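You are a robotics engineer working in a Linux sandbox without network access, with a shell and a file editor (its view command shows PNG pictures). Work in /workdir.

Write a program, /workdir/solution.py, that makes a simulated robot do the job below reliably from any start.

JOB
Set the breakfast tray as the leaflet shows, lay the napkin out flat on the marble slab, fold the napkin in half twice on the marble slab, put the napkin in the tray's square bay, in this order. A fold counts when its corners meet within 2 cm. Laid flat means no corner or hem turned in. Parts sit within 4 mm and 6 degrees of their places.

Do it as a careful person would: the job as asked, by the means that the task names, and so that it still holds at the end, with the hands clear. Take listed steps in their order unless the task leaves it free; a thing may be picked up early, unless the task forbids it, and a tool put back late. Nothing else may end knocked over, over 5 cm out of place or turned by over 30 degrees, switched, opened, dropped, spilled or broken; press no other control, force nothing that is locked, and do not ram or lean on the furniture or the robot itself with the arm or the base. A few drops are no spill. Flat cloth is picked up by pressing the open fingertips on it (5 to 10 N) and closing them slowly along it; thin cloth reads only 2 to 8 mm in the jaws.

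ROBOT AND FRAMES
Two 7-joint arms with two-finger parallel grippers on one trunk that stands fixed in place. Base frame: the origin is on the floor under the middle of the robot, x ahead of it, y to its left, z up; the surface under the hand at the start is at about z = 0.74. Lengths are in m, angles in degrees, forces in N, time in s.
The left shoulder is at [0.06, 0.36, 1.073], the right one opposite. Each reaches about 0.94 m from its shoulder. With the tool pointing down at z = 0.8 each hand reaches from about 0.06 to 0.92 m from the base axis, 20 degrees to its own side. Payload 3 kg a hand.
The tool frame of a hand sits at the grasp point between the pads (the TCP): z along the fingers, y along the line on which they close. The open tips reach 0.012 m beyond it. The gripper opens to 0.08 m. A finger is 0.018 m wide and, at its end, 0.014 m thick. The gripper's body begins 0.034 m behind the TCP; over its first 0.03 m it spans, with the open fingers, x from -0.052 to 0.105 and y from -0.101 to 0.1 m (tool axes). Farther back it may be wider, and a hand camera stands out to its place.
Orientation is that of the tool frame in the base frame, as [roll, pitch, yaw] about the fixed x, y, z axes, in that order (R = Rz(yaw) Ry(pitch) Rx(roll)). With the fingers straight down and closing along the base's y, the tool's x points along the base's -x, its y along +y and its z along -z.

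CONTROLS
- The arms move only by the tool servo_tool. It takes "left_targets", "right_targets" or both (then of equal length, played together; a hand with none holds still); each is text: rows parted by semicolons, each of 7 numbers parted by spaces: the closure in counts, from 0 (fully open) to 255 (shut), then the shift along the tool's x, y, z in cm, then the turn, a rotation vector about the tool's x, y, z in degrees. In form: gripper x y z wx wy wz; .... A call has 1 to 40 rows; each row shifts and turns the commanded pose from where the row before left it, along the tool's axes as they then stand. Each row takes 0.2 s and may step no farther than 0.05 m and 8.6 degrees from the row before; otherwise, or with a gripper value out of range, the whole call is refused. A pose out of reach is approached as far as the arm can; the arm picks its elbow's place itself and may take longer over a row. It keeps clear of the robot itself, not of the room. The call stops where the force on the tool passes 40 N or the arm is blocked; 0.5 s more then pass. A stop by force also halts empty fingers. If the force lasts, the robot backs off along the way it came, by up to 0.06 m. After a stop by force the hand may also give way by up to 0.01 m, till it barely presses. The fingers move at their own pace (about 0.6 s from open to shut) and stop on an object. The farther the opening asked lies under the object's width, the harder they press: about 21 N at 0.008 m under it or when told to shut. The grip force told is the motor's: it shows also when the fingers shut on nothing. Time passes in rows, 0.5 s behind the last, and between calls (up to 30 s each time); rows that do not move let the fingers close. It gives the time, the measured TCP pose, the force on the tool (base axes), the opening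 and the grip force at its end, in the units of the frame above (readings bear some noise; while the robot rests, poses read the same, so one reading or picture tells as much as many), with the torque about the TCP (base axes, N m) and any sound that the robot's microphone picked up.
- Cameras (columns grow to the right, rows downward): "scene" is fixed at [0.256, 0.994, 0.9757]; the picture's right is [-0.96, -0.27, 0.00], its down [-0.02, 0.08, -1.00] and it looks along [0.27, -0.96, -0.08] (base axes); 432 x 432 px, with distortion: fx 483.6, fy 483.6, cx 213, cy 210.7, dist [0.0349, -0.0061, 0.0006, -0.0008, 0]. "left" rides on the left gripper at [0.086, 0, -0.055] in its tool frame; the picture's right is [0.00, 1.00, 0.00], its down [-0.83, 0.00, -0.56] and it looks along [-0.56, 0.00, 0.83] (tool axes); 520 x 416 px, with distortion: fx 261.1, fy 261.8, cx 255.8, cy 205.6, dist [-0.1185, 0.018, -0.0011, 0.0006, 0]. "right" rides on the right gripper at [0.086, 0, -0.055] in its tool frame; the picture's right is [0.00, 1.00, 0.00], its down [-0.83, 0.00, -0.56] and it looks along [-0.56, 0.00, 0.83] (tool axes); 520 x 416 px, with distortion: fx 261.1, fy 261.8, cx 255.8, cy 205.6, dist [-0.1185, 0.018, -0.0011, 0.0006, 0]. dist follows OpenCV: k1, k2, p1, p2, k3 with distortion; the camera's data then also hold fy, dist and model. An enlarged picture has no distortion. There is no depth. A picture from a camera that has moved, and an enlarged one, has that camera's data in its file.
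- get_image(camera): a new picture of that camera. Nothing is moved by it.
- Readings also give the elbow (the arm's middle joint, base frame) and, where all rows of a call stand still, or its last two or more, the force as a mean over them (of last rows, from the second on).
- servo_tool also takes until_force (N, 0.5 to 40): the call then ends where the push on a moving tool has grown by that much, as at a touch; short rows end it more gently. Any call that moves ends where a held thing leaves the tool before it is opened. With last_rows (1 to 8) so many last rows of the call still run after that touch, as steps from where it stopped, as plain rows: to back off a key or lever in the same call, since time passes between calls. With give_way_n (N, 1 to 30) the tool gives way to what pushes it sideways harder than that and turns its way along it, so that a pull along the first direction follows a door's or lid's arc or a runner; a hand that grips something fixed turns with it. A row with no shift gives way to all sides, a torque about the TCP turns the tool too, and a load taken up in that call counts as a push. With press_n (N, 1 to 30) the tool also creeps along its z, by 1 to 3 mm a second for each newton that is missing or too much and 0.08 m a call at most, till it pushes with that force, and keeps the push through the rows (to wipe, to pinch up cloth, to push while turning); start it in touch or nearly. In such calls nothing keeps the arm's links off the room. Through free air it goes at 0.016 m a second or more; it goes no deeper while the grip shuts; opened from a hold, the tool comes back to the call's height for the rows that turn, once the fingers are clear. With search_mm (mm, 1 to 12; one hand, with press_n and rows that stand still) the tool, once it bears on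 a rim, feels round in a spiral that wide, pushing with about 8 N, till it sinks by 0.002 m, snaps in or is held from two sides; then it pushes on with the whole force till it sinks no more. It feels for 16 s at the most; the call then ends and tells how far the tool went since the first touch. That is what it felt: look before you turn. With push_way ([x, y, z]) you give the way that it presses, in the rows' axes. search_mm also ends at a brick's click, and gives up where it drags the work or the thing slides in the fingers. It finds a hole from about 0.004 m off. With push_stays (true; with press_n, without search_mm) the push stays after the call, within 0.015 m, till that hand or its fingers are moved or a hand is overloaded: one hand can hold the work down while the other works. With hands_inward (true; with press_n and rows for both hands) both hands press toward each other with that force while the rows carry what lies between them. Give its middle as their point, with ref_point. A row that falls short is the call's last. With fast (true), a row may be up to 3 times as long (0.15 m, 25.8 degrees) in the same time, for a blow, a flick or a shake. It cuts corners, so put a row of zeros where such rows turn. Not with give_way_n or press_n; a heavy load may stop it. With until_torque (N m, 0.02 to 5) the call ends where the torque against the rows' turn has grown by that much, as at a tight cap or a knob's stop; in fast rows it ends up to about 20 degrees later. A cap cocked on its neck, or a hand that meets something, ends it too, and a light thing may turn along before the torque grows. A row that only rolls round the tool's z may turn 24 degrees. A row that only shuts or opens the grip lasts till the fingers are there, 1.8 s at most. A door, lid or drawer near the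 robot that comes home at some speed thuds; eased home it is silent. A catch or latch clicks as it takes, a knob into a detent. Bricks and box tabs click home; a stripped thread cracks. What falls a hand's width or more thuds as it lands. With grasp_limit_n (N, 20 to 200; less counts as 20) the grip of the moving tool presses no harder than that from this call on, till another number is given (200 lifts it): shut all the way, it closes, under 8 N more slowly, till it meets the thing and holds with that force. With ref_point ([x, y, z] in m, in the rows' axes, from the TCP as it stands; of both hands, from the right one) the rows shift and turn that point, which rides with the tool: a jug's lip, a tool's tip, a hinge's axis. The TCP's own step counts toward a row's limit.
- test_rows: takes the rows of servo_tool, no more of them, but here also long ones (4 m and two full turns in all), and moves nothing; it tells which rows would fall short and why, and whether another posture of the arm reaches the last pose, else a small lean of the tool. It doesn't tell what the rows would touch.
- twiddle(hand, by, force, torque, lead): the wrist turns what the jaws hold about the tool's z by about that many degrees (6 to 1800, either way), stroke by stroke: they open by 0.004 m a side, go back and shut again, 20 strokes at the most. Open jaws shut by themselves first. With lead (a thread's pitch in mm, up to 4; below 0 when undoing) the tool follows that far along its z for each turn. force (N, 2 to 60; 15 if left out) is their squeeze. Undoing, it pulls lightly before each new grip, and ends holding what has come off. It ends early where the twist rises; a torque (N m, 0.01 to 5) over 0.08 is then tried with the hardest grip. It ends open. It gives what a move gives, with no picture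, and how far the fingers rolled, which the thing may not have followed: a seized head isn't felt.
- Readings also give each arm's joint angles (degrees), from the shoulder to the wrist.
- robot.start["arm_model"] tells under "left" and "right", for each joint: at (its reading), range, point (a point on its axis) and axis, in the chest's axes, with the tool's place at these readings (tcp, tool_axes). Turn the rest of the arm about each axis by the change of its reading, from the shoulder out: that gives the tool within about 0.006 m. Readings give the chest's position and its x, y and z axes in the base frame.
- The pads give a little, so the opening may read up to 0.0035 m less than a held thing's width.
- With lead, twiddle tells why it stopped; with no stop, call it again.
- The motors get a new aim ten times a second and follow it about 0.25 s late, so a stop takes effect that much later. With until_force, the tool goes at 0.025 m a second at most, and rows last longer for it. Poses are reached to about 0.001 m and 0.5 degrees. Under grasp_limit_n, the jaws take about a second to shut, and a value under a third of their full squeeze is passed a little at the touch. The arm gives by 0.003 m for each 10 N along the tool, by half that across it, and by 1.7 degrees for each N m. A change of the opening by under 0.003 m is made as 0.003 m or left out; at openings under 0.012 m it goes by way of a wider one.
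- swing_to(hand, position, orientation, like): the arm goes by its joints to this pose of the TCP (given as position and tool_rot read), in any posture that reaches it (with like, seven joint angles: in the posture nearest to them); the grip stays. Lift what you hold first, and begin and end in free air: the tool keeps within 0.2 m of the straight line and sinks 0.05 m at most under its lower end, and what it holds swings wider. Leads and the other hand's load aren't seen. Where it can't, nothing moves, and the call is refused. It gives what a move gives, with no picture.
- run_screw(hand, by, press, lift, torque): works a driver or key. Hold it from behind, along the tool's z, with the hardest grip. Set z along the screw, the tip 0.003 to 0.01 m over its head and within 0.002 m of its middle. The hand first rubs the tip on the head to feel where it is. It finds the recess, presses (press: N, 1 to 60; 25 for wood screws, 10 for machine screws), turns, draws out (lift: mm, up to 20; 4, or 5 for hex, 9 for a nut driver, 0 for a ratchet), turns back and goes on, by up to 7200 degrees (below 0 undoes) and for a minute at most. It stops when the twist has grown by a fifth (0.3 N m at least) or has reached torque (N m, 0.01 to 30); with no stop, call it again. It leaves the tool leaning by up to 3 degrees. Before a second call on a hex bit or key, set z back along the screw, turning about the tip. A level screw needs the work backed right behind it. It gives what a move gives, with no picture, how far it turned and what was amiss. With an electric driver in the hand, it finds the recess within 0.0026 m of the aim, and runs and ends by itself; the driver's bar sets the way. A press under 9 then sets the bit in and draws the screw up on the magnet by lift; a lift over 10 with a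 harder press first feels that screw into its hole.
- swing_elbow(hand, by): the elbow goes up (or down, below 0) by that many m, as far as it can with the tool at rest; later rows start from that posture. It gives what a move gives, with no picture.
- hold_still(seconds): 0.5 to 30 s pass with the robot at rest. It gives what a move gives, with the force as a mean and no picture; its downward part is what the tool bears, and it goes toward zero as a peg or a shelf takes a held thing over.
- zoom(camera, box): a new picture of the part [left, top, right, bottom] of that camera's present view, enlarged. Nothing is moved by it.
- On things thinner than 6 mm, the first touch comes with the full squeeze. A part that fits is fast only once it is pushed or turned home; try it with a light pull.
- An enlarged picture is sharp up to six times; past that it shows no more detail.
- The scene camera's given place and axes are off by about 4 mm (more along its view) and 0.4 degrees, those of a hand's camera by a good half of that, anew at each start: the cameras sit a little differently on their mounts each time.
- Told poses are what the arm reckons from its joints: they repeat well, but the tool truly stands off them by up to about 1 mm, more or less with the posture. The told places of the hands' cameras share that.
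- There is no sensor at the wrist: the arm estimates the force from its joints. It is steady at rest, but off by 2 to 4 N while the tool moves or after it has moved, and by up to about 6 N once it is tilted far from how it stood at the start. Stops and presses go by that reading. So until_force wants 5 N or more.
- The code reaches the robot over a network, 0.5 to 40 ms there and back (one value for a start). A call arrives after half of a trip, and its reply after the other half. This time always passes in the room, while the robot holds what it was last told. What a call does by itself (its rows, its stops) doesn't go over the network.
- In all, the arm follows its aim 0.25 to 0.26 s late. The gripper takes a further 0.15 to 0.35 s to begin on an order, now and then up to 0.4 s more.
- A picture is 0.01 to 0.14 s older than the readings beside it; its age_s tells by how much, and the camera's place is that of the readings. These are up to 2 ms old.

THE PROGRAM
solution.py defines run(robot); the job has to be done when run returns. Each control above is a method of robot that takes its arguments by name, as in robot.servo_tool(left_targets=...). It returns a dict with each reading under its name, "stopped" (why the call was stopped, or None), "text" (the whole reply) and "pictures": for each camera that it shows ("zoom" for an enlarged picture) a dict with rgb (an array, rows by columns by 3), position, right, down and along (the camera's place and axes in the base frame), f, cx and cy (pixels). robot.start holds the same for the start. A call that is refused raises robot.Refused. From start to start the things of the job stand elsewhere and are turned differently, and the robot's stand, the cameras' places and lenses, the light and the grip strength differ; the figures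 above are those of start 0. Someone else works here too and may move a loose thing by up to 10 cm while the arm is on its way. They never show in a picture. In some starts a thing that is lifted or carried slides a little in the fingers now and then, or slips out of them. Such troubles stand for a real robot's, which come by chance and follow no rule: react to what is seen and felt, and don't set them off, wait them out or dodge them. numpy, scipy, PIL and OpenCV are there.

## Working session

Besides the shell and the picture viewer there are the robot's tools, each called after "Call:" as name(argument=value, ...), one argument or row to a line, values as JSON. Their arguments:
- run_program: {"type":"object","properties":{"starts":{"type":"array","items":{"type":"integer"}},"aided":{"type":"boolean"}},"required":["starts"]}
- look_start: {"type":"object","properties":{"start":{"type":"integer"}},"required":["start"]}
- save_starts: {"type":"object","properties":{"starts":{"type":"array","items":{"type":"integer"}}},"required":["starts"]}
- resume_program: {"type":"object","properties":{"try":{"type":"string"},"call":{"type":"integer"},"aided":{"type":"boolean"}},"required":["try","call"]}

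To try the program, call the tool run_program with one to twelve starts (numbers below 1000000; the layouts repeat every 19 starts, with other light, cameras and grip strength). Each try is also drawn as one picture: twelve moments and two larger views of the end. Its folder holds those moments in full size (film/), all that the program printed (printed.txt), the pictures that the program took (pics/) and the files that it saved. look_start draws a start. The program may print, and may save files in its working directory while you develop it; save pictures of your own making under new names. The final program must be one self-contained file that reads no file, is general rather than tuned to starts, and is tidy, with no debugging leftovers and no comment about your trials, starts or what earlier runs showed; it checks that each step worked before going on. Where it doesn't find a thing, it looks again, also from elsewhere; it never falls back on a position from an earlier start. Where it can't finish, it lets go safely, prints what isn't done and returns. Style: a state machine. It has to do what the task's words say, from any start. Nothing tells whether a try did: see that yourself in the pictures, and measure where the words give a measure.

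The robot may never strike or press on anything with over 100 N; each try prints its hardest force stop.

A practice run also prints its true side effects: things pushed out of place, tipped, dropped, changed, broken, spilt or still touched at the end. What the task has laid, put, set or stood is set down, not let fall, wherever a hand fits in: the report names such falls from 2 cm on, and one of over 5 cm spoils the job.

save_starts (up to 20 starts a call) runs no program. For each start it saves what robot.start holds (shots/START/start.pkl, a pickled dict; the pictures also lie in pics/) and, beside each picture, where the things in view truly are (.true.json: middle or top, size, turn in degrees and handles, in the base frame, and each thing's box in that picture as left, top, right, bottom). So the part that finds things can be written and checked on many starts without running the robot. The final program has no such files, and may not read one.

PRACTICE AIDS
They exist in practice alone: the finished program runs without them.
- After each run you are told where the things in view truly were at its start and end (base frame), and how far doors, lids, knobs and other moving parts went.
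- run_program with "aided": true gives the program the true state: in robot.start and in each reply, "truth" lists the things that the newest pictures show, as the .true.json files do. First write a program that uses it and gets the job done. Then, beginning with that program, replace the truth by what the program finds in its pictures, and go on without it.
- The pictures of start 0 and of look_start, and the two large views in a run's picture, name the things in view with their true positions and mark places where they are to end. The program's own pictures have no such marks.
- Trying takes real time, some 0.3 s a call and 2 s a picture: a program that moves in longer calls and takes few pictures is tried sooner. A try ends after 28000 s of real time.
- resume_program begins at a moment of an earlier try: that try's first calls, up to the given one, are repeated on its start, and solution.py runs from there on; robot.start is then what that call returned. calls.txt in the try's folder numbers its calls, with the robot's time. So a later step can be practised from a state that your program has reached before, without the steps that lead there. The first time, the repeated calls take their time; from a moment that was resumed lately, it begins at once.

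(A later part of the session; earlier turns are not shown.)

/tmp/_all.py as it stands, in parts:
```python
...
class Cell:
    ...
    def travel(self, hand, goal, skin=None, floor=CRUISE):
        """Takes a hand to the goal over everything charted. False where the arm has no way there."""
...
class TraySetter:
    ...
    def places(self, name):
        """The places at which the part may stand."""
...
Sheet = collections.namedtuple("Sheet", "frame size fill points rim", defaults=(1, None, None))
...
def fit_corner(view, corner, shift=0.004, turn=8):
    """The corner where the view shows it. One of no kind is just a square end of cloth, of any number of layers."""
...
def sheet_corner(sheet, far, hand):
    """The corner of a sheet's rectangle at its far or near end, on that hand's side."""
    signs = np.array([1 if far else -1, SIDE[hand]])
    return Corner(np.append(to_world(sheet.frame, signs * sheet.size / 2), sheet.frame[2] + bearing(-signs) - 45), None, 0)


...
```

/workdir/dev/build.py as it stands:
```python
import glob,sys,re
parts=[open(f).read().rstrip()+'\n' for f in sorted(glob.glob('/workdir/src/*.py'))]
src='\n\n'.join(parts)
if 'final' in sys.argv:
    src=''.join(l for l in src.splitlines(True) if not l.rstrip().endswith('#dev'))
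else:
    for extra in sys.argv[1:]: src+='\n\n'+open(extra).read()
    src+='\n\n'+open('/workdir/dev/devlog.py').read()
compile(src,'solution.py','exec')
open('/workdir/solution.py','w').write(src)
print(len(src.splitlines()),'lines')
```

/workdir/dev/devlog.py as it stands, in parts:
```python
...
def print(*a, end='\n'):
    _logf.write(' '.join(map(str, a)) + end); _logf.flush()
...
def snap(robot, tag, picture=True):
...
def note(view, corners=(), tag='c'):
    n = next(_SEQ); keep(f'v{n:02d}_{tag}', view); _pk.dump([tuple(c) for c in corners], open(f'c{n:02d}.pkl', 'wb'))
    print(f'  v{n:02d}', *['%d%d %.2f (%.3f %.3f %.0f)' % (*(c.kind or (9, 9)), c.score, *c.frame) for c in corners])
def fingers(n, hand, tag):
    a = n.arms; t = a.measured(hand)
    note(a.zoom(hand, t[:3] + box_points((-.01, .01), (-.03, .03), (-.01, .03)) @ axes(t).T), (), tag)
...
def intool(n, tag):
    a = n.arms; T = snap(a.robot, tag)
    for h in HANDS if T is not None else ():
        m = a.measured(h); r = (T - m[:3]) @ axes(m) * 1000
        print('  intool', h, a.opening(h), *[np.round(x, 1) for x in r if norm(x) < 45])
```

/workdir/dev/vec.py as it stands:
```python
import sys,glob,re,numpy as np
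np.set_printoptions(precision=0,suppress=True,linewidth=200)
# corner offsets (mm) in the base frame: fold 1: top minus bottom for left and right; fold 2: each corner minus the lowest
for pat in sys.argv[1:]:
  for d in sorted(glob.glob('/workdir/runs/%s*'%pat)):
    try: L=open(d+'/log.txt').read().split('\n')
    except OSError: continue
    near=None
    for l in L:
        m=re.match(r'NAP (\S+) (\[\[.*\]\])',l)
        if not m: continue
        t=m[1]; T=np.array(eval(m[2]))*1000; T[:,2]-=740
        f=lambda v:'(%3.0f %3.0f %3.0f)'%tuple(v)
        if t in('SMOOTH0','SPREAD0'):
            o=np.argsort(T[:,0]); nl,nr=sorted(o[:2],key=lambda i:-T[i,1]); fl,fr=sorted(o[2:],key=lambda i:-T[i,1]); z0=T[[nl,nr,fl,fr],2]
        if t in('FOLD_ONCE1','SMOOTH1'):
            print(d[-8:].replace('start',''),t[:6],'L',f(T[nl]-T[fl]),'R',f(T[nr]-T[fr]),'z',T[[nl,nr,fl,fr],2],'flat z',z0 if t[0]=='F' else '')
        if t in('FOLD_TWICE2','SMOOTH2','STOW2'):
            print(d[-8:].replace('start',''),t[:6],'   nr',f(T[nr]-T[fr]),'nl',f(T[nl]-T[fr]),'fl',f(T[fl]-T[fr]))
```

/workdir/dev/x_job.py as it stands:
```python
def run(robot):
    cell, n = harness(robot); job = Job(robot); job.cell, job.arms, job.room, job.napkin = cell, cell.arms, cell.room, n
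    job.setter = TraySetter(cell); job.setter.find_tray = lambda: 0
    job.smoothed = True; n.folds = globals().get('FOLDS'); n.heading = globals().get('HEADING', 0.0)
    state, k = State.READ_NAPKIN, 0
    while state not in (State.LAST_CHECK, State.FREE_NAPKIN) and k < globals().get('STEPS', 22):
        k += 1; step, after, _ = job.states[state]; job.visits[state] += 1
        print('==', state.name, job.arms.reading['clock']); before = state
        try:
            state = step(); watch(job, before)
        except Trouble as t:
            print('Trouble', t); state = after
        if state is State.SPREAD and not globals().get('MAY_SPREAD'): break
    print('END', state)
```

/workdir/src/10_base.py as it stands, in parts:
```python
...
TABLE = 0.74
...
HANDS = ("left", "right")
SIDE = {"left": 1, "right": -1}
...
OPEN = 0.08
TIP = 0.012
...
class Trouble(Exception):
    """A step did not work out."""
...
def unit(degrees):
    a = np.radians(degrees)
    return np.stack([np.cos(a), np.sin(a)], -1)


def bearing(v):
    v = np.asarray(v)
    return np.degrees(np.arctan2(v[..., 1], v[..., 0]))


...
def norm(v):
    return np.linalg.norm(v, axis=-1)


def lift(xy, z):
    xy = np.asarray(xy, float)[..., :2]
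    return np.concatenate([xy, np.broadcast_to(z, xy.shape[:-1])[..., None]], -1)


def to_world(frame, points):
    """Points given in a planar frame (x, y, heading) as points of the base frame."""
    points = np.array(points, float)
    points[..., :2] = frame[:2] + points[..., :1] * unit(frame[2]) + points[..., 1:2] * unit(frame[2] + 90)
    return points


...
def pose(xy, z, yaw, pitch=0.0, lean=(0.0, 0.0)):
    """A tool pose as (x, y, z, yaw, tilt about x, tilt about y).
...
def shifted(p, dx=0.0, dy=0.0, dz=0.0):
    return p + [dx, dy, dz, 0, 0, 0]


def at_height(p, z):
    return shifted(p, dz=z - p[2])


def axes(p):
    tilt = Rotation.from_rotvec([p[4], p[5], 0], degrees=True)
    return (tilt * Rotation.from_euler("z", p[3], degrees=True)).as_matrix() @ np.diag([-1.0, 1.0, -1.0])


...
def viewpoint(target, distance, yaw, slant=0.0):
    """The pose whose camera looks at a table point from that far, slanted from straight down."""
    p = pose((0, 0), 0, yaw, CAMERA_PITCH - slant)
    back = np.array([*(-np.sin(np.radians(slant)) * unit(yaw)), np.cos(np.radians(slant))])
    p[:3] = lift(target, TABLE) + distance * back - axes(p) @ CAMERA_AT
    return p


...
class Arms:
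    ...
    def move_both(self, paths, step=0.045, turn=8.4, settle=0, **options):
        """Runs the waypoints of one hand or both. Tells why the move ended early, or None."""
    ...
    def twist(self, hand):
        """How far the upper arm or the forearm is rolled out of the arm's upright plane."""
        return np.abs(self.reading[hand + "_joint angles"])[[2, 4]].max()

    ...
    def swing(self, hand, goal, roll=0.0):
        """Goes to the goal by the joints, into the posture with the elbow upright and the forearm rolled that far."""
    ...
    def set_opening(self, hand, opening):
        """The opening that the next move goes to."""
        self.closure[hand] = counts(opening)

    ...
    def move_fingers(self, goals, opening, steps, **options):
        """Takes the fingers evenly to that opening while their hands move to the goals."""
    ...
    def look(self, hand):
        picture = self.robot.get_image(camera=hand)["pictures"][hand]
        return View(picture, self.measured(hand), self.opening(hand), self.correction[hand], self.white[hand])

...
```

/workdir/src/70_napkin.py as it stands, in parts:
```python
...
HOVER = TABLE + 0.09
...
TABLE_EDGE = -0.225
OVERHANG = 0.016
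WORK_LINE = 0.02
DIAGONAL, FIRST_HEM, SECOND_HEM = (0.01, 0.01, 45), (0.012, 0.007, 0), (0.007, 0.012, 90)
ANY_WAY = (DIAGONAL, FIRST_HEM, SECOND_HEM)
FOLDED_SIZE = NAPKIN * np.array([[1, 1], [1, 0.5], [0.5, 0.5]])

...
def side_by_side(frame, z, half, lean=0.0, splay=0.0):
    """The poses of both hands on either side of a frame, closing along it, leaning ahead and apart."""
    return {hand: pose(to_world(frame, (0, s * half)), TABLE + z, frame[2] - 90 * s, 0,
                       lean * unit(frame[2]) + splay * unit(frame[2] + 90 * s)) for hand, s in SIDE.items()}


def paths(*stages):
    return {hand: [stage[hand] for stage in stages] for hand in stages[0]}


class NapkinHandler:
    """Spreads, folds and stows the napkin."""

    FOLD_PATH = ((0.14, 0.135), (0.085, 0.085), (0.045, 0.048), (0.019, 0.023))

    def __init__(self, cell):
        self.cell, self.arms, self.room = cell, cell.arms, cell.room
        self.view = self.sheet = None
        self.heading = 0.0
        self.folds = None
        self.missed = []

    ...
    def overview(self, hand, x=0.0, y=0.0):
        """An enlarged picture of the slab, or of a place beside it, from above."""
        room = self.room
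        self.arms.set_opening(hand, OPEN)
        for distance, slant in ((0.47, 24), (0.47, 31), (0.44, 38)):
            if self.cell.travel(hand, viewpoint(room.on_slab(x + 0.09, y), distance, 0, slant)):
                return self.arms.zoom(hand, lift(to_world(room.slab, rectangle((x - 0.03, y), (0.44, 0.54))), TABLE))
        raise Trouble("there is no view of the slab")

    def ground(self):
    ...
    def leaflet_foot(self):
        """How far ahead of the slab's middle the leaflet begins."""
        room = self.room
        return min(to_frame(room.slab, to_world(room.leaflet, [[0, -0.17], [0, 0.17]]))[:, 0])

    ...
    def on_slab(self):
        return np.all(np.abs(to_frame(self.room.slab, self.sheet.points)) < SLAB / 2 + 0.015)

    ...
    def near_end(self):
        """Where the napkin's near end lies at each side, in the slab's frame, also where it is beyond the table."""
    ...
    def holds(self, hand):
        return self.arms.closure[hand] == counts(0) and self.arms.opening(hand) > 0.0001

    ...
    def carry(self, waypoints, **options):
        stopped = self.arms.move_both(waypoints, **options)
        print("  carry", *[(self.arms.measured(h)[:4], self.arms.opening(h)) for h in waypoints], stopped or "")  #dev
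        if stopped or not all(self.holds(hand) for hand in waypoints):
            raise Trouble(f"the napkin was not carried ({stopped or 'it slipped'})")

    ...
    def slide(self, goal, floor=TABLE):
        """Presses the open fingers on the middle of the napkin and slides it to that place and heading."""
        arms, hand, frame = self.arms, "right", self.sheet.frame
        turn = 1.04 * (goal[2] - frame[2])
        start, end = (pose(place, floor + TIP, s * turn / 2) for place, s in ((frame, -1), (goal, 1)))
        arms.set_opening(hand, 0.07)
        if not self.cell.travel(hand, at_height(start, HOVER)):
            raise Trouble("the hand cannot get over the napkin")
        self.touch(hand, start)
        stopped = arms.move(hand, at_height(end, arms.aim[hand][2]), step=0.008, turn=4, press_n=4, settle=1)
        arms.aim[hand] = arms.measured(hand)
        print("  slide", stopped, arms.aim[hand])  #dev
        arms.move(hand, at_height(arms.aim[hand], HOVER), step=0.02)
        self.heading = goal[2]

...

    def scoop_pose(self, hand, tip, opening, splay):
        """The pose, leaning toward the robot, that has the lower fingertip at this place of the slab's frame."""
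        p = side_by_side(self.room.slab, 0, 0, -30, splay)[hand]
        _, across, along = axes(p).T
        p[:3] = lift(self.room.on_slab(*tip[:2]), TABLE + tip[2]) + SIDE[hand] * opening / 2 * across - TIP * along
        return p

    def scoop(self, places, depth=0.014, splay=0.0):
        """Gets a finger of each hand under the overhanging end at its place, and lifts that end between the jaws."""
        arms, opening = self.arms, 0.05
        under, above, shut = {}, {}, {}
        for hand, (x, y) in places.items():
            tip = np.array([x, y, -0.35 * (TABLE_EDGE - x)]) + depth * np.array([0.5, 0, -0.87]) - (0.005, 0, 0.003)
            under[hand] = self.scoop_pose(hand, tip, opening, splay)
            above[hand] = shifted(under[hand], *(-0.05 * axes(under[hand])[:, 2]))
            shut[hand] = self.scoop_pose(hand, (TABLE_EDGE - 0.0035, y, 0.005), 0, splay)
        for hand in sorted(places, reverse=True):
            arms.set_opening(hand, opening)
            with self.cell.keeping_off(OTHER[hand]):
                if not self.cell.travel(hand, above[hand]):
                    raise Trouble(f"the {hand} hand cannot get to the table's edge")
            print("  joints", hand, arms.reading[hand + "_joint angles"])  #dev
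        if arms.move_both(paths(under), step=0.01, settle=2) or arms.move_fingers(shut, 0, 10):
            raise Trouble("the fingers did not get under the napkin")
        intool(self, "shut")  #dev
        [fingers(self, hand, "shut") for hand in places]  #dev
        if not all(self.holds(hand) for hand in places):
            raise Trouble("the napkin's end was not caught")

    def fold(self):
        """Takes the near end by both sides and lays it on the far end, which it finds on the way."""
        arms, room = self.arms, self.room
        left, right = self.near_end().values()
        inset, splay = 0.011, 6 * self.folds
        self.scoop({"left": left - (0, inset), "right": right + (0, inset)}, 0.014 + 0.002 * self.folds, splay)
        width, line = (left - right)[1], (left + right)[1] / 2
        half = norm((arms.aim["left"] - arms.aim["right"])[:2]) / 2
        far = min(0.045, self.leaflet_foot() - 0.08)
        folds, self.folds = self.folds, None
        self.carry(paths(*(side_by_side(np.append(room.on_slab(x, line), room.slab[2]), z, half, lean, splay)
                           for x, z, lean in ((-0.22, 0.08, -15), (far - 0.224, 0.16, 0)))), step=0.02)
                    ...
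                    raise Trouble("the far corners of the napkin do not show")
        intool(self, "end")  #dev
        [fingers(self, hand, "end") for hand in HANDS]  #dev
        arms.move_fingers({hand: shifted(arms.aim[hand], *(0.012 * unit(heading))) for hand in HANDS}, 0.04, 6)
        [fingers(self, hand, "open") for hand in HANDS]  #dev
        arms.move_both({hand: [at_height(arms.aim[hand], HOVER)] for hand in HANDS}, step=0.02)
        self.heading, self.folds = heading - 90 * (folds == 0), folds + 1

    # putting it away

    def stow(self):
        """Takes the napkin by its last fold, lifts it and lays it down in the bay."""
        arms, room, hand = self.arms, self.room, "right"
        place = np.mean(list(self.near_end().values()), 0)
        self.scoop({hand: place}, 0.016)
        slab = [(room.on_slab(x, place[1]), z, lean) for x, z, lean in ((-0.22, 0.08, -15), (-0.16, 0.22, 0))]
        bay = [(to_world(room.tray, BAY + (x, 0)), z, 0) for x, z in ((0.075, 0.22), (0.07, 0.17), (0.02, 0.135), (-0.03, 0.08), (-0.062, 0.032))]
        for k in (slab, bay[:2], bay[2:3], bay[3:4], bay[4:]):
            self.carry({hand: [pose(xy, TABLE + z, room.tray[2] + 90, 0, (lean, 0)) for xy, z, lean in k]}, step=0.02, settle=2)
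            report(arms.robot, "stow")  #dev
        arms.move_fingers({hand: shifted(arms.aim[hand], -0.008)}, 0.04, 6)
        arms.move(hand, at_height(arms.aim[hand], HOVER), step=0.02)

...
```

```bash
cd /workdir && cat src/50_tray.py && cat src/30_parts.py
```

```text
# ---------------------------------------------------------------- setting the tray

ORDER = ("egg cup", "egg", "honey pot", "beaker", "butter pot", "salt shaker", "pepper shaker")
GRIP_HEIGHT = {"egg cup": 0.04, "egg": 0.032, "honey pot": 0.039, "beaker": 0.052, "butter pot": 0.029,
               "salt shaker": 0.044, "pepper shaker": 0.044}
CUP_FLOOR = 0.028
ON_REST = 0.005
FOUND = 0.2
Plan = collections.namedtuple("Plan", "hand take opening put target")


class TraySetter:
    """Finds the parts, hands them across the slab where need be and seats them in the tray."""

    SURVEYS = (("left", (-0.08, 0.32, 0.36, 0, 26), (0.16, 0.33, 0.36, 0, 30), (0.0, 0.33, 0.38, 65, 28)),
               ("left", (0.2, 0.33, 0.26, 25, 35), (0.0, 0.33, 0.28, -70, 30), (-0.14, 0.3, 0.26, -110, 30),
                (-0.04, 0.05, 0.36, -30, 28)),
               ("right", (-0.04, 0.0, 0.38, 20, 28), (0.0, -0.3, 0.34, 0, 28), (0.08, -0.2, 0.3, 50, 30)))

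    def __init__(self, cell):
        self.cell, self.arms, self.room = cell, cell.arms, cell.room
        self.seated = []
        self.held = None

    def seat_of(self, name):
        if name == "egg":
            return self.seat_of("egg cup") + UP * CUP_FLOOR
        return lift(to_world(self.room.tray, WELLS[name][:2]), TRAY_FLOOR)

    # looking

    def places(self, name):
        """The places at which the part may stand."""
        room = self.room
        spots = to_world(room.slab, make_grid((-0.22, -0.48), (0.38, 0.5), 0.003)).reshape(-1, 2)
        spots = spots[~room.under_leaflet(spots)]
        for other, (foot, _) in room.parts.items():
            if other != name and {name, other} != {"egg", "egg rest"}:
                spots = spots[norm(spots - foot[:2]) > SHAPES[other].radius + SHAPES[name].radius - 0.008]
        on_tray = np.all(np.abs(to_frame(room.tray, spots)) < TRAY / 2, -1)
        feet = lift(spots, np.where(on_tray, TRAY_FLOOR, TABLE))
        if name == "egg" and "egg rest" in room.parts:
            feet[norm(spots - room.parts["egg rest"][0][:2]) < 0.01, 2] = TABLE + ON_REST
        return feet

    def survey(self):
        """Finds every part that is not yet seated, looking on from elsewhere while one is missing."""
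        room, views = self.room, []
        wanted = [name for name in SHAPES if name not in self.seated]
        for hand, *spots in self.SURVEYS:
            room.chart()
            views += self.cell.views(hand, *spots)
            for name in wanted:
                room.parts.pop(name, None)
            found = {name: SHAPES[name].find(views, self.places(name)) for name in wanted}
            while found:
                name = max(found, key=lambda n: found[n][1])
                foot, score = found.pop(name)
                print("  survey", name, foot, round(score, 2))  #dev
                if score > (0.13 if name == "egg rest" else FOUND):
                    room.parts[name] = (foot, UP)
                    found.update({other: SHAPES[other].find(views, self.places(other)) for other in found
                                  if norm(found[other][0] - foot) < SHAPES[other].radius + SHAPES[name].radius})
            if all(name in room.parts for name in ORDER):
                return

    def fit_tray(self, views, shift, turn, held=()):
        """Finds the tray anew, and takes the seated parts along with it."""
        room = self.room
        bodies = [SHAPES[name].body(*room.parts[name]) for name in self.seated] if shift < 0.01 else []
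        edges = tray_edges(0.003 if shift < 0.01 else 0.008, self.seated)
        views = [view.behind([*bodies, *held]) for view in views]
        frame, score = fit_outline(views, edges, room.tray, shift, turn, 0.0002)
        showing = outline_score(views, edges, frame[None], 0.0015)[1][0]
        print("  tray", frame, round(score, 2), round(showing, 2))  #dev
        if score < 0.45 * showing or not views:
            raise Trouble("the tray is not where it was")
        room.tray = room.tray + (frame - room.tray) * showing ** 2
        for name in self.seated:
            room.parts[name] = (self.seat_of(name), UP)

    def find_tray(self):
        """Finds the tray from above, and from aside where that does not show it."""
        views = []
        x, y = to_frame(self.room.slab, self.room.tray[:2])
        for way in ((0.36, 0, 15), (0.4, -40, 25)):
            self.room.chart()
            views += self.cell.views("right", (x + 0.04, y, *way))
            with contextlib.suppress(Trouble):
                return self.fit_tray(views, 0.11, 15)
        raise Trouble("the tray is nowhere to be seen")

    def check_tray(self):
        """Looks the tray over and keeps as seated only those parts that stand in their seats."""
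        self.find_tray()
        self.room.chart()
        x, y = to_frame(self.room.slab, to_world(self.room.tray, (0.1, 0)))
        doubtful = list(self.seated)
        for way in ((0.24, 0, 28), (0.24, 70, 20), (0.24, -50, 25)):
            for view in self.cell.views("right", (x, y, *way)) if doubtful else ():
                self.fit_tray([view], 0.006, 1)
                doubtful = [name for name in doubtful if not self.confirm(name, view, 0.52)]
        if "egg" in self.seated and "egg" not in doubtful:
            doubtful = [name for name in doubtful if name != "egg cup"]
        self.seated = [name for name in self.seated if name not in doubtful]

    @staticmethod
    def in_hand(name, view, grip):
        """The foot and axis of the held part in the tool frame: as they were, unless the view shows it slid."""
        shape, tool, best = SHAPES[name], view.tool, np.zeros(3)

        def fit(trials, reach):
            pivots = Rotation.from_rotvec(np.outer(trials[:, 2], [0, 1, 0]), degrees=True)
            feet, ups = pivots.apply(grip[0]) + trials[:, [0, 2, 1]] * [1, 0, 1], pivots.apply(grip[1])
            return shape.score([view], tool[:3] + feet @ axes(tool).T, ups @ axes(tool).T, reach, False), feet, ups

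        unmoved = fit(frames_around(best, (0.001, 0.002, 0), (0.0005, 0.0005, 1)), 0.0006)[0].max()
        for step in (0.003, 0.0015, 0.0006):
            steps = step * np.array([1, 1, 1500])
            trials = frames_around(best, 3 * steps, steps)
            scores, feet, ups = fit(trials, step)
            pick = np.argmax(scores - 8 * norm(trials[:, :2]) - 0.003 * np.abs(trials[:, 2]))
            best = trials[pick]
        print("  in hand", name, best * [1000, 1000, 1], round(scores[pick], 2), round(unmoved, 2))  #dev
        return (feet[pick], ups[pick]) if scores[pick] > unmoved + 0.12 else grip

    # planning

    def stances(self, hand, name, foot, pitch, opening, lean=0):
        """The poses in which the hand can hold the part at that place, with their worth, the best first.

        With a lean along its closing line, the hand also stands off that way, to get into a corner.
        """
        skin, found = hand_points(opening), []
        for yaw in range(-210, 211, 15):
            aside = np.sign(lean) * unit(yaw + 90)
            centre = foot[:2] + aside * (opening / 2 - SHAPES[name].radius - 0.004)
            p = pose(centre, foot[2] + GRIP_HEIGHT[name], yaw, pitch, abs(lean) * aside)
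            strain = arm_strain(hand, p)
            clearance = self.room.clearance(p, skin) if wrist_allows(hand, p) and strain < 1 else 0
            if clearance:
                twist = abs(yaw - bearing(p[:2] - SHOULDER[hand]) + 20 * SIDE[hand])
                found.append((np.log(clearance / 0.022) - twist / 300 - (abs(pitch) + 2 * abs(lean)) / 40 - 1.2 * strain, p))
        return sorted(found, key=lambda item: -item[0])

    def plan(self, hand, name, targets, least=-9.0, cramped=False):
        """How the hand can take the part and set it down at one of the targets, or None."""
        foot, width = self.room.parts[name][0], 2 * SHAPES[name].radius
        self.room.chart(without=[name, "egg cup", "egg rest"] if name == "egg" else [name])
        opening, options = OPEN if cramped else width + 0.018, []
        for pitch in (0, 12, 24, 36, -12, -24):
            takes = [stance for lean in ((-15, -7, 7, 15) if cramped else (0,))
                     for stance in self.stances(hand, name, foot, pitch, opening, lean)[:3]]
            for rank, target in enumerate(targets if takes else ()):
                for put_worth, put in self.stances(hand, name, target, pitch, width + 0.01)[:3]:
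                    options += [(worth + put_worth - 0.1 * rank - abs(put[3] - take[3]) / 600,
                                 Plan(hand, take, opening, put, target)) for worth, take in takes]
        options = sorted((option for option in options if option[0] > least), key=lambda option: -option[0])
        if options:
            self.cell.park(OTHER[hand])
        for worth, plan in options[:16]:
            path = [shifted(plan.take, dz=0.1), plan.take, shifted(plan.take, dz=0.05), shifted(plan.put, dz=0.05), plan.put]
            if self.arms.reaches({hand: path}):
                print("  plan", hand, name, round(worth, 2), plan.take, plan.put, cramped)  #dev
                return plan
        return None

    def relay_spots(self, name, start):
        """Free places that both hands reach, those nearest to the part's way from there first."""
        room = self.room
        room.chart(without=[name])
        spots = to_world(room.slab, make_grid((-0.17, -0.18), (0.12, 0.34), 0.02)).reshape(-1, 2)
        free = ndimage.distance_transform_edt(room.relief[0.003] <= TABLE + 0.001)[room.cells(spots)] * room.CELL
        spread = np.array([norm(spots - SHOULDER[hand]) for hand in HANDS])
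        cost = 12 * np.maximum(0.075 - free, 0) + 6 * np.maximum(np.abs(spread - 0.54) - 0.14, 0).sum(0)
        cost += 0.5 * (norm(spots - start[:2]) + norm(spots - room.tray[:2]))
        chosen = []
        for i in np.argsort(cost):
            if free[i] > SHAPES[name].radius + 0.015 and all(norm(spots[i] - c[:2]) > 0.05 for c in chosen):
                chosen.append(lift(spots[i], TABLE))
        return chosen[:4]

    # handling

    def holds(self, hand, name):
        return -0.013 < self.arms.opening(hand) - 2 * SHAPES[name].radius < 0.004

    def take(self, name, plan):
        """Grips the part where a close look shows it. Gives its foot and axis in the tool frame."""
        arms, shape, hand, take = self.arms, SHAPES[name], plan.hand, plan.take
        foot = self.room.parts[name][0]
        self.room.chart()
        arms.set_opening(hand, plan.opening)
        hover = at_height(take, foot[2] + shape.height + 0.04)
        if not self.cell.travel(hand, hover):
            raise Trouble(f"the {hand} hand has no way to the {name}")
        view = arms.look(hand)
        keep(f"hover{next(COUNT)}_{name}", view)  #dev
        seen, score = shape.find_close(view, foot)
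        print("  hover", name, seen, (seen - foot) * 1000, round(score, 2))  #dev
        if score < 0.52:
            raise Trouble(f"the {name} is not where it was")
        take = shifted(take, *(seen - foot))
        if arms.move(hand, at_height(take, hover[2]), take, step=0.006, settle=1, until_force=8):
            raise Trouble(f"the fingers met something on their way down to the {name}")
        arms.home_in(hand, take)
        view = arms.look(hand)
        keep(f"down{next(COUNT)}_{name}", view)  #dev
        score = shape.score([view], shape.refine([view], seen)[None], UP, 0.0012, coloured=False)[0]
        print("  down", name, (shape.refine([view], seen) - seen) * 1000, round(score, 2))  #dev
        if score < 0.35:
            raise Trouble(f"the {name} is not between the fingers")
        arms.grip([hand], 2 * shape.radius - 0.014, grasp_limit_n=20 if name == "egg" else 200)
        print("  grip", arms.opening(hand), arms.reading[hand + "_gripper_force"])  #dev
        if not self.holds(hand, name):
            raise Trouble(f"the fingers did not close on the {name}")
        del self.room.parts[name]
        tool = arms.measured(hand)
        grip = (seen - tool[:3]) @ axes(tool) * [1, 0, 1], UP @ axes(tool)
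        self.held = hand, name, grip
        return grip

    def carry(self, hand, name, grip, goal):
        """Carries the part low over the table, so that it could not fall far."""
        shape, (foot, axis) = SHAPES[name], grip
        skin = np.concatenate([hand_points(2 * shape.radius), shape.body(foot, axis), [foot]])
        self.room.chart()
        if not self.cell.travel(hand, goal, skin, TABLE + GRIP_HEIGHT[name] + 0.011):
            raise Trouble(f"the {hand} hand has no way on with the {name}")
        if not self.holds(hand, name):
            raise Trouble(f"the {name} slipped out")

    @staticmethod
    def upright_at(put, grip, target):
        """The pose, near the planned one, that has the held part upright on the target."""
        foot, axis = grip
        p = pose(put, 0, put[3], np.degrees(np.arctan2(axis[0], -axis[2])))
        return shifted(p, *(target - p[:3] - axes(p) @ foot))

    def let_go(self, hand, name):
        arms = self.arms
        arms.grip([hand], 2 * SHAPES[name].radius + 0.01)
        self.held = None
        rise = SHAPES[name].height - GRIP_HEIGHT[name] + 0.04
        arms.move(hand, shifted(arms.aim[hand], dz=rise), step=0.015, settle=2)

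    def lower(self, hand, goal):
        """Sets the held part down. Tells how far above the goal it came to rest."""
        arms = self.arms
        near = shifted(goal, dz=min(0.013, arms.aim[hand][2] - goal[2]))
        if not arms.move(hand, near, step=0.005, until_force=6):
            arms.move(hand, shifted(goal, dz=-0.002), step=0.002, until_force=5)
        print("  lower", (arms.measured(hand) - goal) * [1000, 1000, 1000, 1, 1, 1], arms.force(hand), arms.reading["stopped"])  #dev
        return arms.measured(hand)[2] - goal[2]

    def put_on_table(self, hand, name, grip, put, target):
        self.carry(hand, name, grip, self.upright_at(put, grip, target + 0.012 * UP))
        view = self.arms.look(hand)
        keep(f"held{next(COUNT)}_{name}", view)  #dev
        grip = self.in_hand(name, view, grip)
        self.lower(hand, self.upright_at(put, grip, target))
        self.let_go(hand, name)
        self.room.parts[name] = (target, UP)

    def put_in_seat(self, name, grip, put, offsets):
        """Lines the part up over its seat by eye and lowers it in. False where it stays on the rim."""
        arms, hand = self.arms, "right"
        above = UP * (0.026 if name == "egg" else 0.018)
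        self.carry(hand, name, grip, self.upright_at(put, grip, self.seat_of(name) + above))
        for offset in offsets:
            view = arms.look(hand)
            keep(f"seat{next(COUNT)}_{name}", view)  #dev
            if not self.holds(hand, name):
                raise Trouble(f"the {name} slipped out")
            self.in_hand(name, view, grip)  #dev
            self.fit_tray([view], 0.006, 1, [view.tool[:3] + SHAPES[name].body(*grip) @ axes(view.tool).T])
            goal = self.upright_at(put, grip, self.seat_of(name) + lift(offset, 0))
            arms.home_in(hand, shifted(goal, *above), 0.0003)
            if self.lower(hand, goal) < 0.0045 and self.holds(hand, name):
                self.let_go(hand, name)
                return True
            arms.move(hand, shifted(goal, *above), step=0.01, settle=2)
        return False

    def put_aside(self):
        """Stands what a hand still holds on a free place nearby."""
        hand, name, grip = self.held
        now = self.arms.aim[hand]
        pitch = np.degrees(np.arctan2(grip[1][0], -grip[1][2]))
        spots = self.relay_spots(name, now)
        if hand == "right":
            spots.insert(0, lift(to_world(self.room.tray, BAY), TRAY_FLOOR))
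        self.room.chart()
        for spot in sorted(spots, key=lambda s: norm(s - now[:3])):
            for _, put in self.stances(hand, name, spot, pitch, OPEN)[:4]:
                if self.arms.reaches({hand: [shifted(put, dz=0.05), put]}):
                    self.put_on_table(hand, name, grip, put, spot)
                    return
        raise Trouble(f"there is no place to put the {name} aside")

    def free_hands(self):
        if self.held and self.holds(*self.held[:2]):
            self.put_aside()
        self.held = None

    def confirm(self, name, view, least=0.62):
        """Whether the view shows the part upright in its seat."""
        seat = self.seat_of(name)
        others = [SHAPES[other].body(*self.room.parts[other]) for other in self.seated
                  if norm(self.seat_of(other)[:2] - view.position[:2]) < norm(seat[:2] - view.position[:2]) - 0.02]
        foot, score = SHAPES[name].find_close(view.behind(others, seat[2] + (0.019 if name == "egg" else 0.011)), seat)
        print("  confirm", name, (foot - seat) * 1000, round(score, 2))  #dev
        return norm(foot - seat) < 0.005 and score > least

    def seat(self, name, plan, offsets):
        if not self.put_in_seat(name, self.take(name, plan), plan.put, offsets):
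            return False
        self.room.parts[name] = (self.seat_of(name), UP)
        view = self.arms.look("right")
        keep(f"done{next(COUNT)}_{name}", view)  #dev
        if not self.confirm(name, view):
            raise Trouble(f"the {name} is not seated")
        self.seated.append(name)
        return True

    def set_part(self, name):
        """Brings the part to its seat. One that stays on the rim is stood aside and gripped afresh."""
        if name not in self.room.parts:
            raise Trouble(f"the {name} is nowhere to be seen")
        plan = self.plan("right", name, [self.seat_of(name)], least=-2.5)
        foot = self.room.parts[name][0]
        if not plan:
            spots = self.relay_spots(name, foot)
            hand = "left" if to_frame(self.room.slab, foot)[1] > 0.05 else "right"
            relay = (self.plan(hand, name, spots, least=-3.2) or self.plan(hand, name, spots, cramped=True)
                     or self.plan(hand, name, spots))
            if relay:
                self.put_on_table(hand, name, self.take(name, relay), relay.put, relay.target)
        for offsets in (np.zeros((1, 2)), np.vstack([(0, 0), 0.0017 * unit(np.array([0, 180, 60, 240, 120, 300]))])):
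            plan = plan or self.plan("right", name, [self.seat_of(name)])
            if not plan:
                raise Trouble(f"no hand can get at the {name}")
            if self.seat(name, plan, offsets):
                return
            self.put_aside()
            plan = None
        raise Trouble(f"the {name} does not go into its seat")
# ---------------------------------------------------------------- finding the round parts

class Shape:
    """A round part: its profile (radius, height), rims and ring of holes in mm, and its colour against the marble."""

    def __init__(self, profile, rims, tint, tint_spread, holes=0.0):
        self.profile, self.rims = np.array(profile) / 1000, np.reshape(rims, (-1, 2)) / 1000
        self.radius, self.height = self.profile.max(0)
        self.holes = holes / 1000
        self.tint, self.tint_spread = np.array(tint), np.array(tint_spread)
        self.skin = np.concatenate([lift(r * unit(np.arange(0, 360, 5)), z) for r, z in self.profile])
        self.outlines = np.array([self._outline(slant) for slant in range(0, 181, 2)])

    def radius_at(self, height):
        return np.interp(height, self.profile[:, 1], self.profile[:, 0])

    def body(self, foot, axis):
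        """The points of the part's skin as it stands at that foot, along that axis."""
        across = np.cross(axis, [0.6, 0.8, 0.3])
        across /= norm(across)
        return foot + self.skin[::3] @ np.array([across, np.cross(axis, across), axis])

    def _outline(self, slant):
        """Points and outward normals of the edges that show from this far off the part's axis."""
        s, c = np.sin(np.radians(slant)), np.cos(np.radians(slant))
        plane = np.array([[0, 1, 0], [-c, 0, s]])
        offsets = self.skin - [0, 0, self.height / 2]
        flat = offsets @ plane.T / (0.13 - offsets @ [s, 0, c])[:, None]
        first = cv2.convexHull(flat.astype(np.float32), returnPoints=False)[:, 0]
        second = np.roll(first, -1)
        middle = (self.skin[first] + self.skin[second]) / 2
        on_skin = norm(middle[:, :2]) < self.radius_at(middle[:, 2]) + 0.001
        run = np.append(0, np.cumsum(norm(flat[second] - flat[first]) * on_skin + 1e-12))
        at = np.interp(np.linspace(0, run[-1], 48, endpoint=False) + run[-1] / 96, run, np.arange(len(run)))
        a, b, share = first[at.astype(int)], second[at.astype(int)], (at % 1)[:, None]
        points = [self.skin[a] + share * (self.skin[b] - self.skin[a])]
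        normals = [unit(bearing(flat[b] - flat[a]) - 90) @ plane]
        for r, z in self.rims:
            outward = lift(unit(np.arange(0, 360, 20)), 0.0)
            points.append(r * outward + [0, 0, z])
            normals.append(outward)
        return np.concatenate(points), np.concatenate(normals)

    def edges(self, view, feet, axis):
        """The edge points and normals of the part at each of these places, as the view has them."""
        sight = view.position - feet - axis * self.height / 2
        rise = np.sum(sight * axis, -1, keepdims=True)
        toward = sight - rise * axis + 1e-9
        slant = np.degrees(np.arctan2(norm(toward), rise[:, 0]))
        toward /= norm(toward)[:, None]
        frames = np.stack([toward, np.cross(axis, toward), np.broadcast_to(axis, toward.shape)], 1)
        table = self.outlines[np.round(slant / 2).astype(int)] @ frames[:, None]
        return table[:, 0] + feet[:, None], table[:, 1]

    def colour_match(self, view, points, normals, feet, axis):
        """How well the colours within the outline suit the part, from 0 to 1."""
        top = (feet + axis * self.height * 0.85)[:, None]
        inside, seen = view.tones_at(top + (points[:, :48:4] - top) * np.tile([0.3, 0.6, 0.85], 4)[:, None])
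        around = view.tones_at(points[:, :48:4] + 0.006 * normals[:, :48:4])[0]
        tone = np.sum(inside * seen[..., None], 1) / np.maximum(seen.sum(1), 1)[:, None]
        tone[:, 2] -= np.median(around[..., 2], 1)
        return 1 / (1 + (norm((tone - self.tint) / self.tint_spread) / 2.2) ** 4)

    def score(self, views, feet, axis, reach, coloured=True):
        """How well the part at each of these places agrees with the views, from 0 to 1."""
        total, weight = np.zeros(len(feet)), np.zeros(len(feet))
        for view in views:
            points, normals = self.edges(view, feet, axis)
            contrast, seen = view.contrast(points, normals, reach, sharp=coloured)
            if coloured:
                contrast, seen = contrast[:, :48], seen[:, :48]
            share = np.mean(contrast * seen, 1)
            total += share * self.colour_match(view, points, normals, feet, axis) if coloured else share
            weight += seen.mean(1)
        return total / np.maximum(weight, 0.7)

    def likely(self, views, feet, most=1200):
        """The places at which some view shows about the part's colour."""
        misfit = np.full(len(feet), np.inf)
        ring = lift(unit(np.arange(0, 360, 90)), 0.0)
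        for view in views:
            top = (feet + UP * self.height * 0.85)[:, None]
            inside, seen = view.tones_at(top + ring * self.radius * 0.6)
            around = view.tones_at(top + ring * (self.radius + 0.012))[0]
            tone = inside.mean(1) - np.median(around, 1) * [0, 0, 1]
            off = norm((tone - self.tint) / self.tint_spread)
            misfit = np.minimum(misfit, np.where(seen.all(1), off, np.inf))
        return feet[np.argsort(misfit)[:most]]

    def refine(self, views, foot, axis=UP, steps=(0.001, 0.0004, 0.00015)):
        """The place near this one, on the same level, at which the edges fit best."""
        for step in steps:
            feet = foot + lift(make_grid((-3, -3), (3, 3), 1).reshape(-1, 2) * step, 0.0)
            foot = feet[self.score(views, feet, axis, max(0.0007, 1.5 * step), coloured=False).argmax()]
        return foot

    def hole_match(self, view, feet):
        """How plainly the six dark holes show in the top of the upright part at each place, from 0 to 1."""
        rings = lift(self.holes * np.array([1, 0.4, 1.5])[:, None, None] * unit(np.arange(0, 360, 10)), self.height)
        shade = view.tones_at(feet[:, None, None] + rings)[0][..., 2].reshape(-1, 3, 6, 6)
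        plain = np.concatenate([np.roll(shade[:, 0], 3, 2), shade[:, 1], shade[:, 2]], 1)
        depth = np.max(np.sort(plain, 1)[:, 1] - np.sort(shade[:, 0], 1)[:, -2], 1)
        return np.tanh(np.maximum(depth, 0) / 0.08)

    def find_close(self, view, foot):
        """Where a close view shows the upright part, within a centimetre of this place, and how well."""
        feet = foot + lift(make_grid((-0.01, -0.01), (0.01, 0.01), 0.0008).reshape(-1, 2), 0.0)
        if self.holes:
            scores = self.hole_match(view, feet)
            if scores.max() > 0.65:
                return feet[scores.argmax()], scores.max()
        foot = self.refine([view], feet[self.score([view], feet, UP, 0.0015, coloured=False).argmax()])
        return foot, self.score([view], foot[None], UP, 0.0012, coloured=False)[0]

    def find(self, views, feet):
        """The best of these places for the upright part, and its score."""
        feet = self.likely(views, feet)
        foot = self.refine(views, feet[self.score(views, feet, UP, 0.003).argmax()])
        return foot, self.score(views, foot[None], UP, 0.002)[0]


CUP = [(19.8, 0), (20.5, 3), (20.7, 8), (12, 20), (19, 27), (24.3, 45), (23.5, 46)]
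EGG = [(6, 0), (12, 3), (17, 9), (20.2, 16), (21.2, 23), (20.5, 32), (17.5, 41), (12, 49), (7.5, 52.5), (2, 54)]
POT = [(20, 0), (22.1, 2.5), (21.9, 35), (20.5, 41), (20.5, 51), (19.8, 52)]
SHAKER = [(13.7, 0), (15, 2), (14.8, 45), (13.9, 53.6), (9.9, 58)]
SHAPES = {
    "egg cup": Shape(CUP, [(20.4, 46)], (0.25, 1.1, -0.5), (0.07, 0.3, 0.5)),
    "egg": Shape(EGG, [], (0.25, 0.26, 0.0), (0.035, 0.04, 0.4)),
    "honey pot": Shape(POT, [], (0.19, 0.8, -0.2), (0.08, 0.16, 0.4)),
    "beaker": Shape([(22, 0), (22.7, 1.5), (27.1, 65.5), (26, 66)], [(23.6, 66)], (-0.42, -0.4, -1.1), (0.15, 0.12, 0.6)),
    "butter pot": Shape([(15, 0), (16.3, 2), (16.8, 28)], [(13.4, 28)], (0.04, 0.44, -0.2), (0.05, 0.1, 0.3)),
    "salt shaker": Shape(SHAKER, [], (0.02, 0.02, 0.3), (0.04, 0.05, 0.3), holes=5.0),
    "pepper shaker": Shape(SHAKER, [], (0.03, 0.0, -0.65), (0.05, 0.06, 0.3)),
    "egg rest": Shape([(27, 0), (27, 18)], [(20, 18)], (0.21, 0.34, -0.45), (0.06, 0.08, 0.35)),
}
```

```bash
cd /workdir && cat dev/ed.py && python3 - <<'E'
import re
p='src/70_napkin.py'; s=open(p).read()
a=s.index('    def scoop_pose('); b=s.index('    # putting it away')
new='''    def scoop_pose(self, hand, tip, opening, splay):
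        """The pose, leaning toward the robot, that has the lower fingertip at this place of the slab's frame."""
        p = side_by_side(self.room.slab, 0, 0, SCOOP_LEAN, splay)[hand]
        _, across, along = axes(p).T
        p[:3] = lift(self.room.on_slab(*tip[:2]), TABLE + tip[2]) + SIDE[hand] * opening / 2 * across - TIP * along
        return p

    def astride(self, x, y, z, half, lean=0.0, splay=0.0):
        """The poses of both hands on either side of a place on the slab, closing toward the robot."""
        return side_by_side(np.append(self.room.on_slab(x, y), self.room.slab[2]), z, half, lean, splay)

    def scoop(self, places, splay=0.0):
        """Gets a finger of each hand under the overhanging end at its place, and lifts that end between the jaws."""
        arms, under, above, shut = self.arms, {}, {}, {}
        for hand, (x, y) in places.items():
            tip = (x + 0.0005, y, -0.35 * (TABLE_EDGE - x) - 0.016)
            under[hand] = self.scoop_pose(hand, tip, OPEN, splay)
            above[hand] = shifted(under[hand], *(-0.06 * axes(under[hand])[:, 2]))
            shut[hand] = self.scoop_pose(hand, (TABLE_EDGE - 0.003, y, SHUT_Z), 0, splay)
        for hand in sorted(places, reverse=True):
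            arms.swing(hand, self.astride(-0.17, WORK_LINE, 0.16, 0.16, -30)[hand], -120)
            arms.set_opening(hand, OPEN)
        if arms.move_both(paths(above), step=0.03) or arms.move_both(paths(under), step=0.01, settle=2):
            raise Trouble("the fingers did not get to the table's edge")
        print("  joints", *[arms.reading[hand + "_joint angles"] for hand in places])  #dev
        snap(arms.robot, "under")  #dev
        if arms.move_fingers(shut, 0, 14):
            raise Trouble("the fingers did not get under the napkin")
        intool(self, "shut")  #dev
        [fingers(self, hand, "shut") for hand in places]  #dev
        if not all(self.holds(hand) for hand in places):
            raise Trouble("the napkin's end was not caught")

    def fold(self):
        """Takes the near end by both sides and lays it on the far end, which it finds on the way."""
        arms, room = self.arms, self.room
        left, right = self.near_end().values()
        inset, splay = 0.011, 6 * self.folds
        self.scoop({"left": left - (0, inset), "right": right + (0, inset)}, splay)
        width, line = (left - right)[1], (left + right)[1] / 2
        half = norm((arms.aim["left"] - arms.aim["right"])[:2]) / 2
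        far = min(0.045, self.leaflet_foot() - 0.08)
        folds, self.folds = self.folds, None
        self.carry(paths(*(self.astride(x, line, z, half, SCOOP_LEAN, splay) for x, z in ((-0.215, 0.08), (far - 0.224, 0.16)))), step=0.02)
        snap(arms.robot, "up")  #dev
        below = Sheet(np.append(room.on_slab(far - 0.08, line), room.slab[2]), np.array([0.16, width]))
        corners = {hand: sheet_corner(below, True, hand) for hand in HANDS}
        for stage, (back, z, lean) in enumerate(self.FOLD_PATH):
            left, right = (corner.frame[:2] for corner in corners.values())
            heading = bearing(left - right) - 90
            aside = (norm(left - right) - width) / 2 * folds
            frame = np.append(to_world(np.append((left + right) / 2, heading), (-back, aside)), heading)
            self.carry(paths(side_by_side(frame, z + 0.003 * folds, half, lean, splay)), step=0.015, settle=2 * (stage % 2))
            if stage == 1:
                snap(arms.robot, "k1")  #dev
                views = {hand: arms.look(hand) for hand in HANDS}
                corners = {hand: fit_corner(views[hand], corner, 0.03, 10) for hand, corner in corners.items()}
                [note(views[h], [corners[h]], "k1") for h in HANDS]  #dev
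                if min(corner.score for corner in corners.values()) < 0.62:
                    raise Trouble("the far corners of the napkin do not show")
        intool(self, "end")  #dev
        [fingers(self, hand, "end") for hand in HANDS]  #dev
        arms.move_fingers({hand: shifted(arms.aim[hand], *(0.012 * unit(heading))) for hand in HANDS}, 0.04, 6)
        [fingers(self, hand, "open") for hand in HANDS]  #dev
        arms.move_both({hand: [at_height(arms.aim[hand], HOVER)] for hand in HANDS}, step=0.02)
        self.heading, self.folds = heading - 90 * (folds == 0), folds + 1

'''
s=s[:a]+new+s[b:]
s=s.replace("FOLD_PATH = ((0.14, 0.135), (0.085, 0.085), (0.045, 0.048), (0.019, 0.023))","FOLD_PATH = ((0.14, 0.135, SCOOP_LEAN), (0.085, 0.085, -12), (0.045, 0.048, 0), (0.019, 0.023, 0))")
s=s.replace("WORK_LINE = 0.02\n","WORK_LINE = 0.02\nSCOOP_LEAN = -25\nSHUT_Z = 0.007\n")
s=s.replace("self.scoop({hand: place}, 0.016)","self.scoop({hand: place})")
s=s.replace("((-0.22, 0.08, -15), (-0.16, 0.22, 0))]","((-0.215, 0.08, SCOOP_LEAN), (-0.16, 0.22, SCOOP_LEAN))]")
s=s.replace('''            if self.cell.travel(hand, viewpoint(room.on_slab(x + 0.09, y), distance, 0, slant)):
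''','''            if self.cell.travel(hand, viewpoint(room.on_slab(x + 0.09, y), distance, 0, slant)):
                if self.arms.twist(hand) > 45:
                    self.arms.swing(hand, self.arms.aim[hand])
''')
s=s.replace('''        start, end = (pose(place, floor + TIP, s * turn / 2) for place, s in ((frame, -1), (goal, 1)))
''','''        way = goal[:2] - frame[:2]
        beyond = goal[:2] + way * min(0.05, 0.004 / max(norm(way), 1e-6))
        start, end = (pose(place, floor + TIP, s * turn / 2) for place, s in ((frame, -1), (beyond, 1)))
''')
open(p,'w').write(s)
p='dev/vec.py'; s=open(p).read()
s=s.replace("('FOLD_ONCE1','SMOOTH1')","('FOLD1',)").replace("('FOLD_TWICE2','SMOOTH2','STOW2')","('FOLD2','STOW2','CENTRE2')").replace("('SMOOTH0','SPREAD0')","('SMOOTH0','SPREAD0','OFFER0')")
open(p,'w').write(s)
E
python3 dev/build.py dev/h.py dev/x_job.py
```

```text
def sub(f,a,b,n=1):
    f='/workdir/src/'+f
    s=open(f).read(); assert a in s,(f,a); open(f,'w').write(s.replace(a,b,n))
def between(f,a,b,new):
    f='/workdir/src/'+f
    s=open(f).read(); i=s.index(a); j=s.index(b,i) if b else len(s); open(f,'w').write(s[:i]+new+s[j:])
2200 lines
```

Call:
resume_program(
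  try="020_start14",
  call=500,
  aided=true,
)

```text
start 14: the program ran to its end; ended at 930 s after 131 calls; force stops 0; side effects: none; picture: runs/048_start14/film.png
truly, at the start (base frame, m): blue coffee beaker middle [0.377, 0.318, 0.773], turned 169.0 degrees; small honey pot middle [0.515, 0.179, 0.766], turned 90.0 degrees; yellow egg cup middle [0.602, 0.244, 0.763], turned -98.0 degrees; boiled egg middle [0.398, 0.233, 0.767], turned -148.0 degrees; salt shaker middle [0.496, 0.252, 0.769], turned -28.0 degrees; pepper shaker middle [0.653, 0.354, 0.769], turned -22.0 degrees; green butter pot middle [0.453, 0.33, 0.754], turned 93.0 degrees; napkin middle [0.494, -0.045, 0.753], its own corners [[0.527, -0.013, 0.741], [0.595, -0.073, 0.741], [0.525, -0.192, 0.741], [0.347, 0.01, 0.741]], 38% lying open; marble slab top [0.545, -0.06, 0.74], turned 90.0 degrees; tray's square bay top [0.471, -0.406, 0.747], turned -90.0 degrees; wooden egg rest middle [0.51, 0.32, 0.749], turned -90.0 degrees; red feeder roof middle [0.575, 0.5, 0.78], turned 0.0 degrees; fat ball middle [0.405, 0.45, 0.781], turned -90.0 degrees; breakfast tray middle [0.538, -0.406, 0.756], turned -90.0 degrees; breakfast leaflet middle [0.814, 0.033, 0.873], turned -85.0 degrees; fat ball middle [0.405, 0.53, 0.781], turned -90.0 degrees
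truly, at the end (base frame, m): blue coffee beaker middle [0.675, -0.477, 0.78], turned 19.0 degrees; small honey pot middle [0.674, -0.335, 0.773], turned 153.0 degrees; yellow egg cup middle [0.659, -0.406, 0.77], turned -111.0 degrees; boiled egg middle [0.659, -0.406, 0.802], turned 152.0 degrees; salt shaker middle [0.603, -0.336, 0.776], turned -118.0 degrees; pepper shaker middle [0.603, -0.475, 0.776], turned -22.0 degrees; green butter pot middle [0.598, -0.405, 0.761], turned -162.0 degrees; napkin middle [0.438, -0.414, 0.756], its own corners [[0.535, -0.363, 0.748], [0.531, -0.373, 0.748], [0.524, -0.362, 0.748], [0.531, -0.366, 0.749]], 22% lying open; marble slab top [0.545, -0.06, 0.74], turned 90.0 degrees; tray's square bay top [0.469, -0.406, 0.747], turned -90.0 degrees; fat ball middle [0.405, 0.53, 0.781], turned -90.0 degrees; fat ball middle [0.405, 0.45, 0.781], turned -90.0 degrees; red feeder roof middle [0.575, 0.5, 0.78], turned 0.0 degrees; breakfast tray middle [0.536, -0.406, 0.756], turned -90.0 degrees; joinery board middle [0.53, 0.775, 0.759], turned -90.0 degrees; wooden egg rest middle [0.51, 0.32, 0.749], turned -90.0 degrees
```

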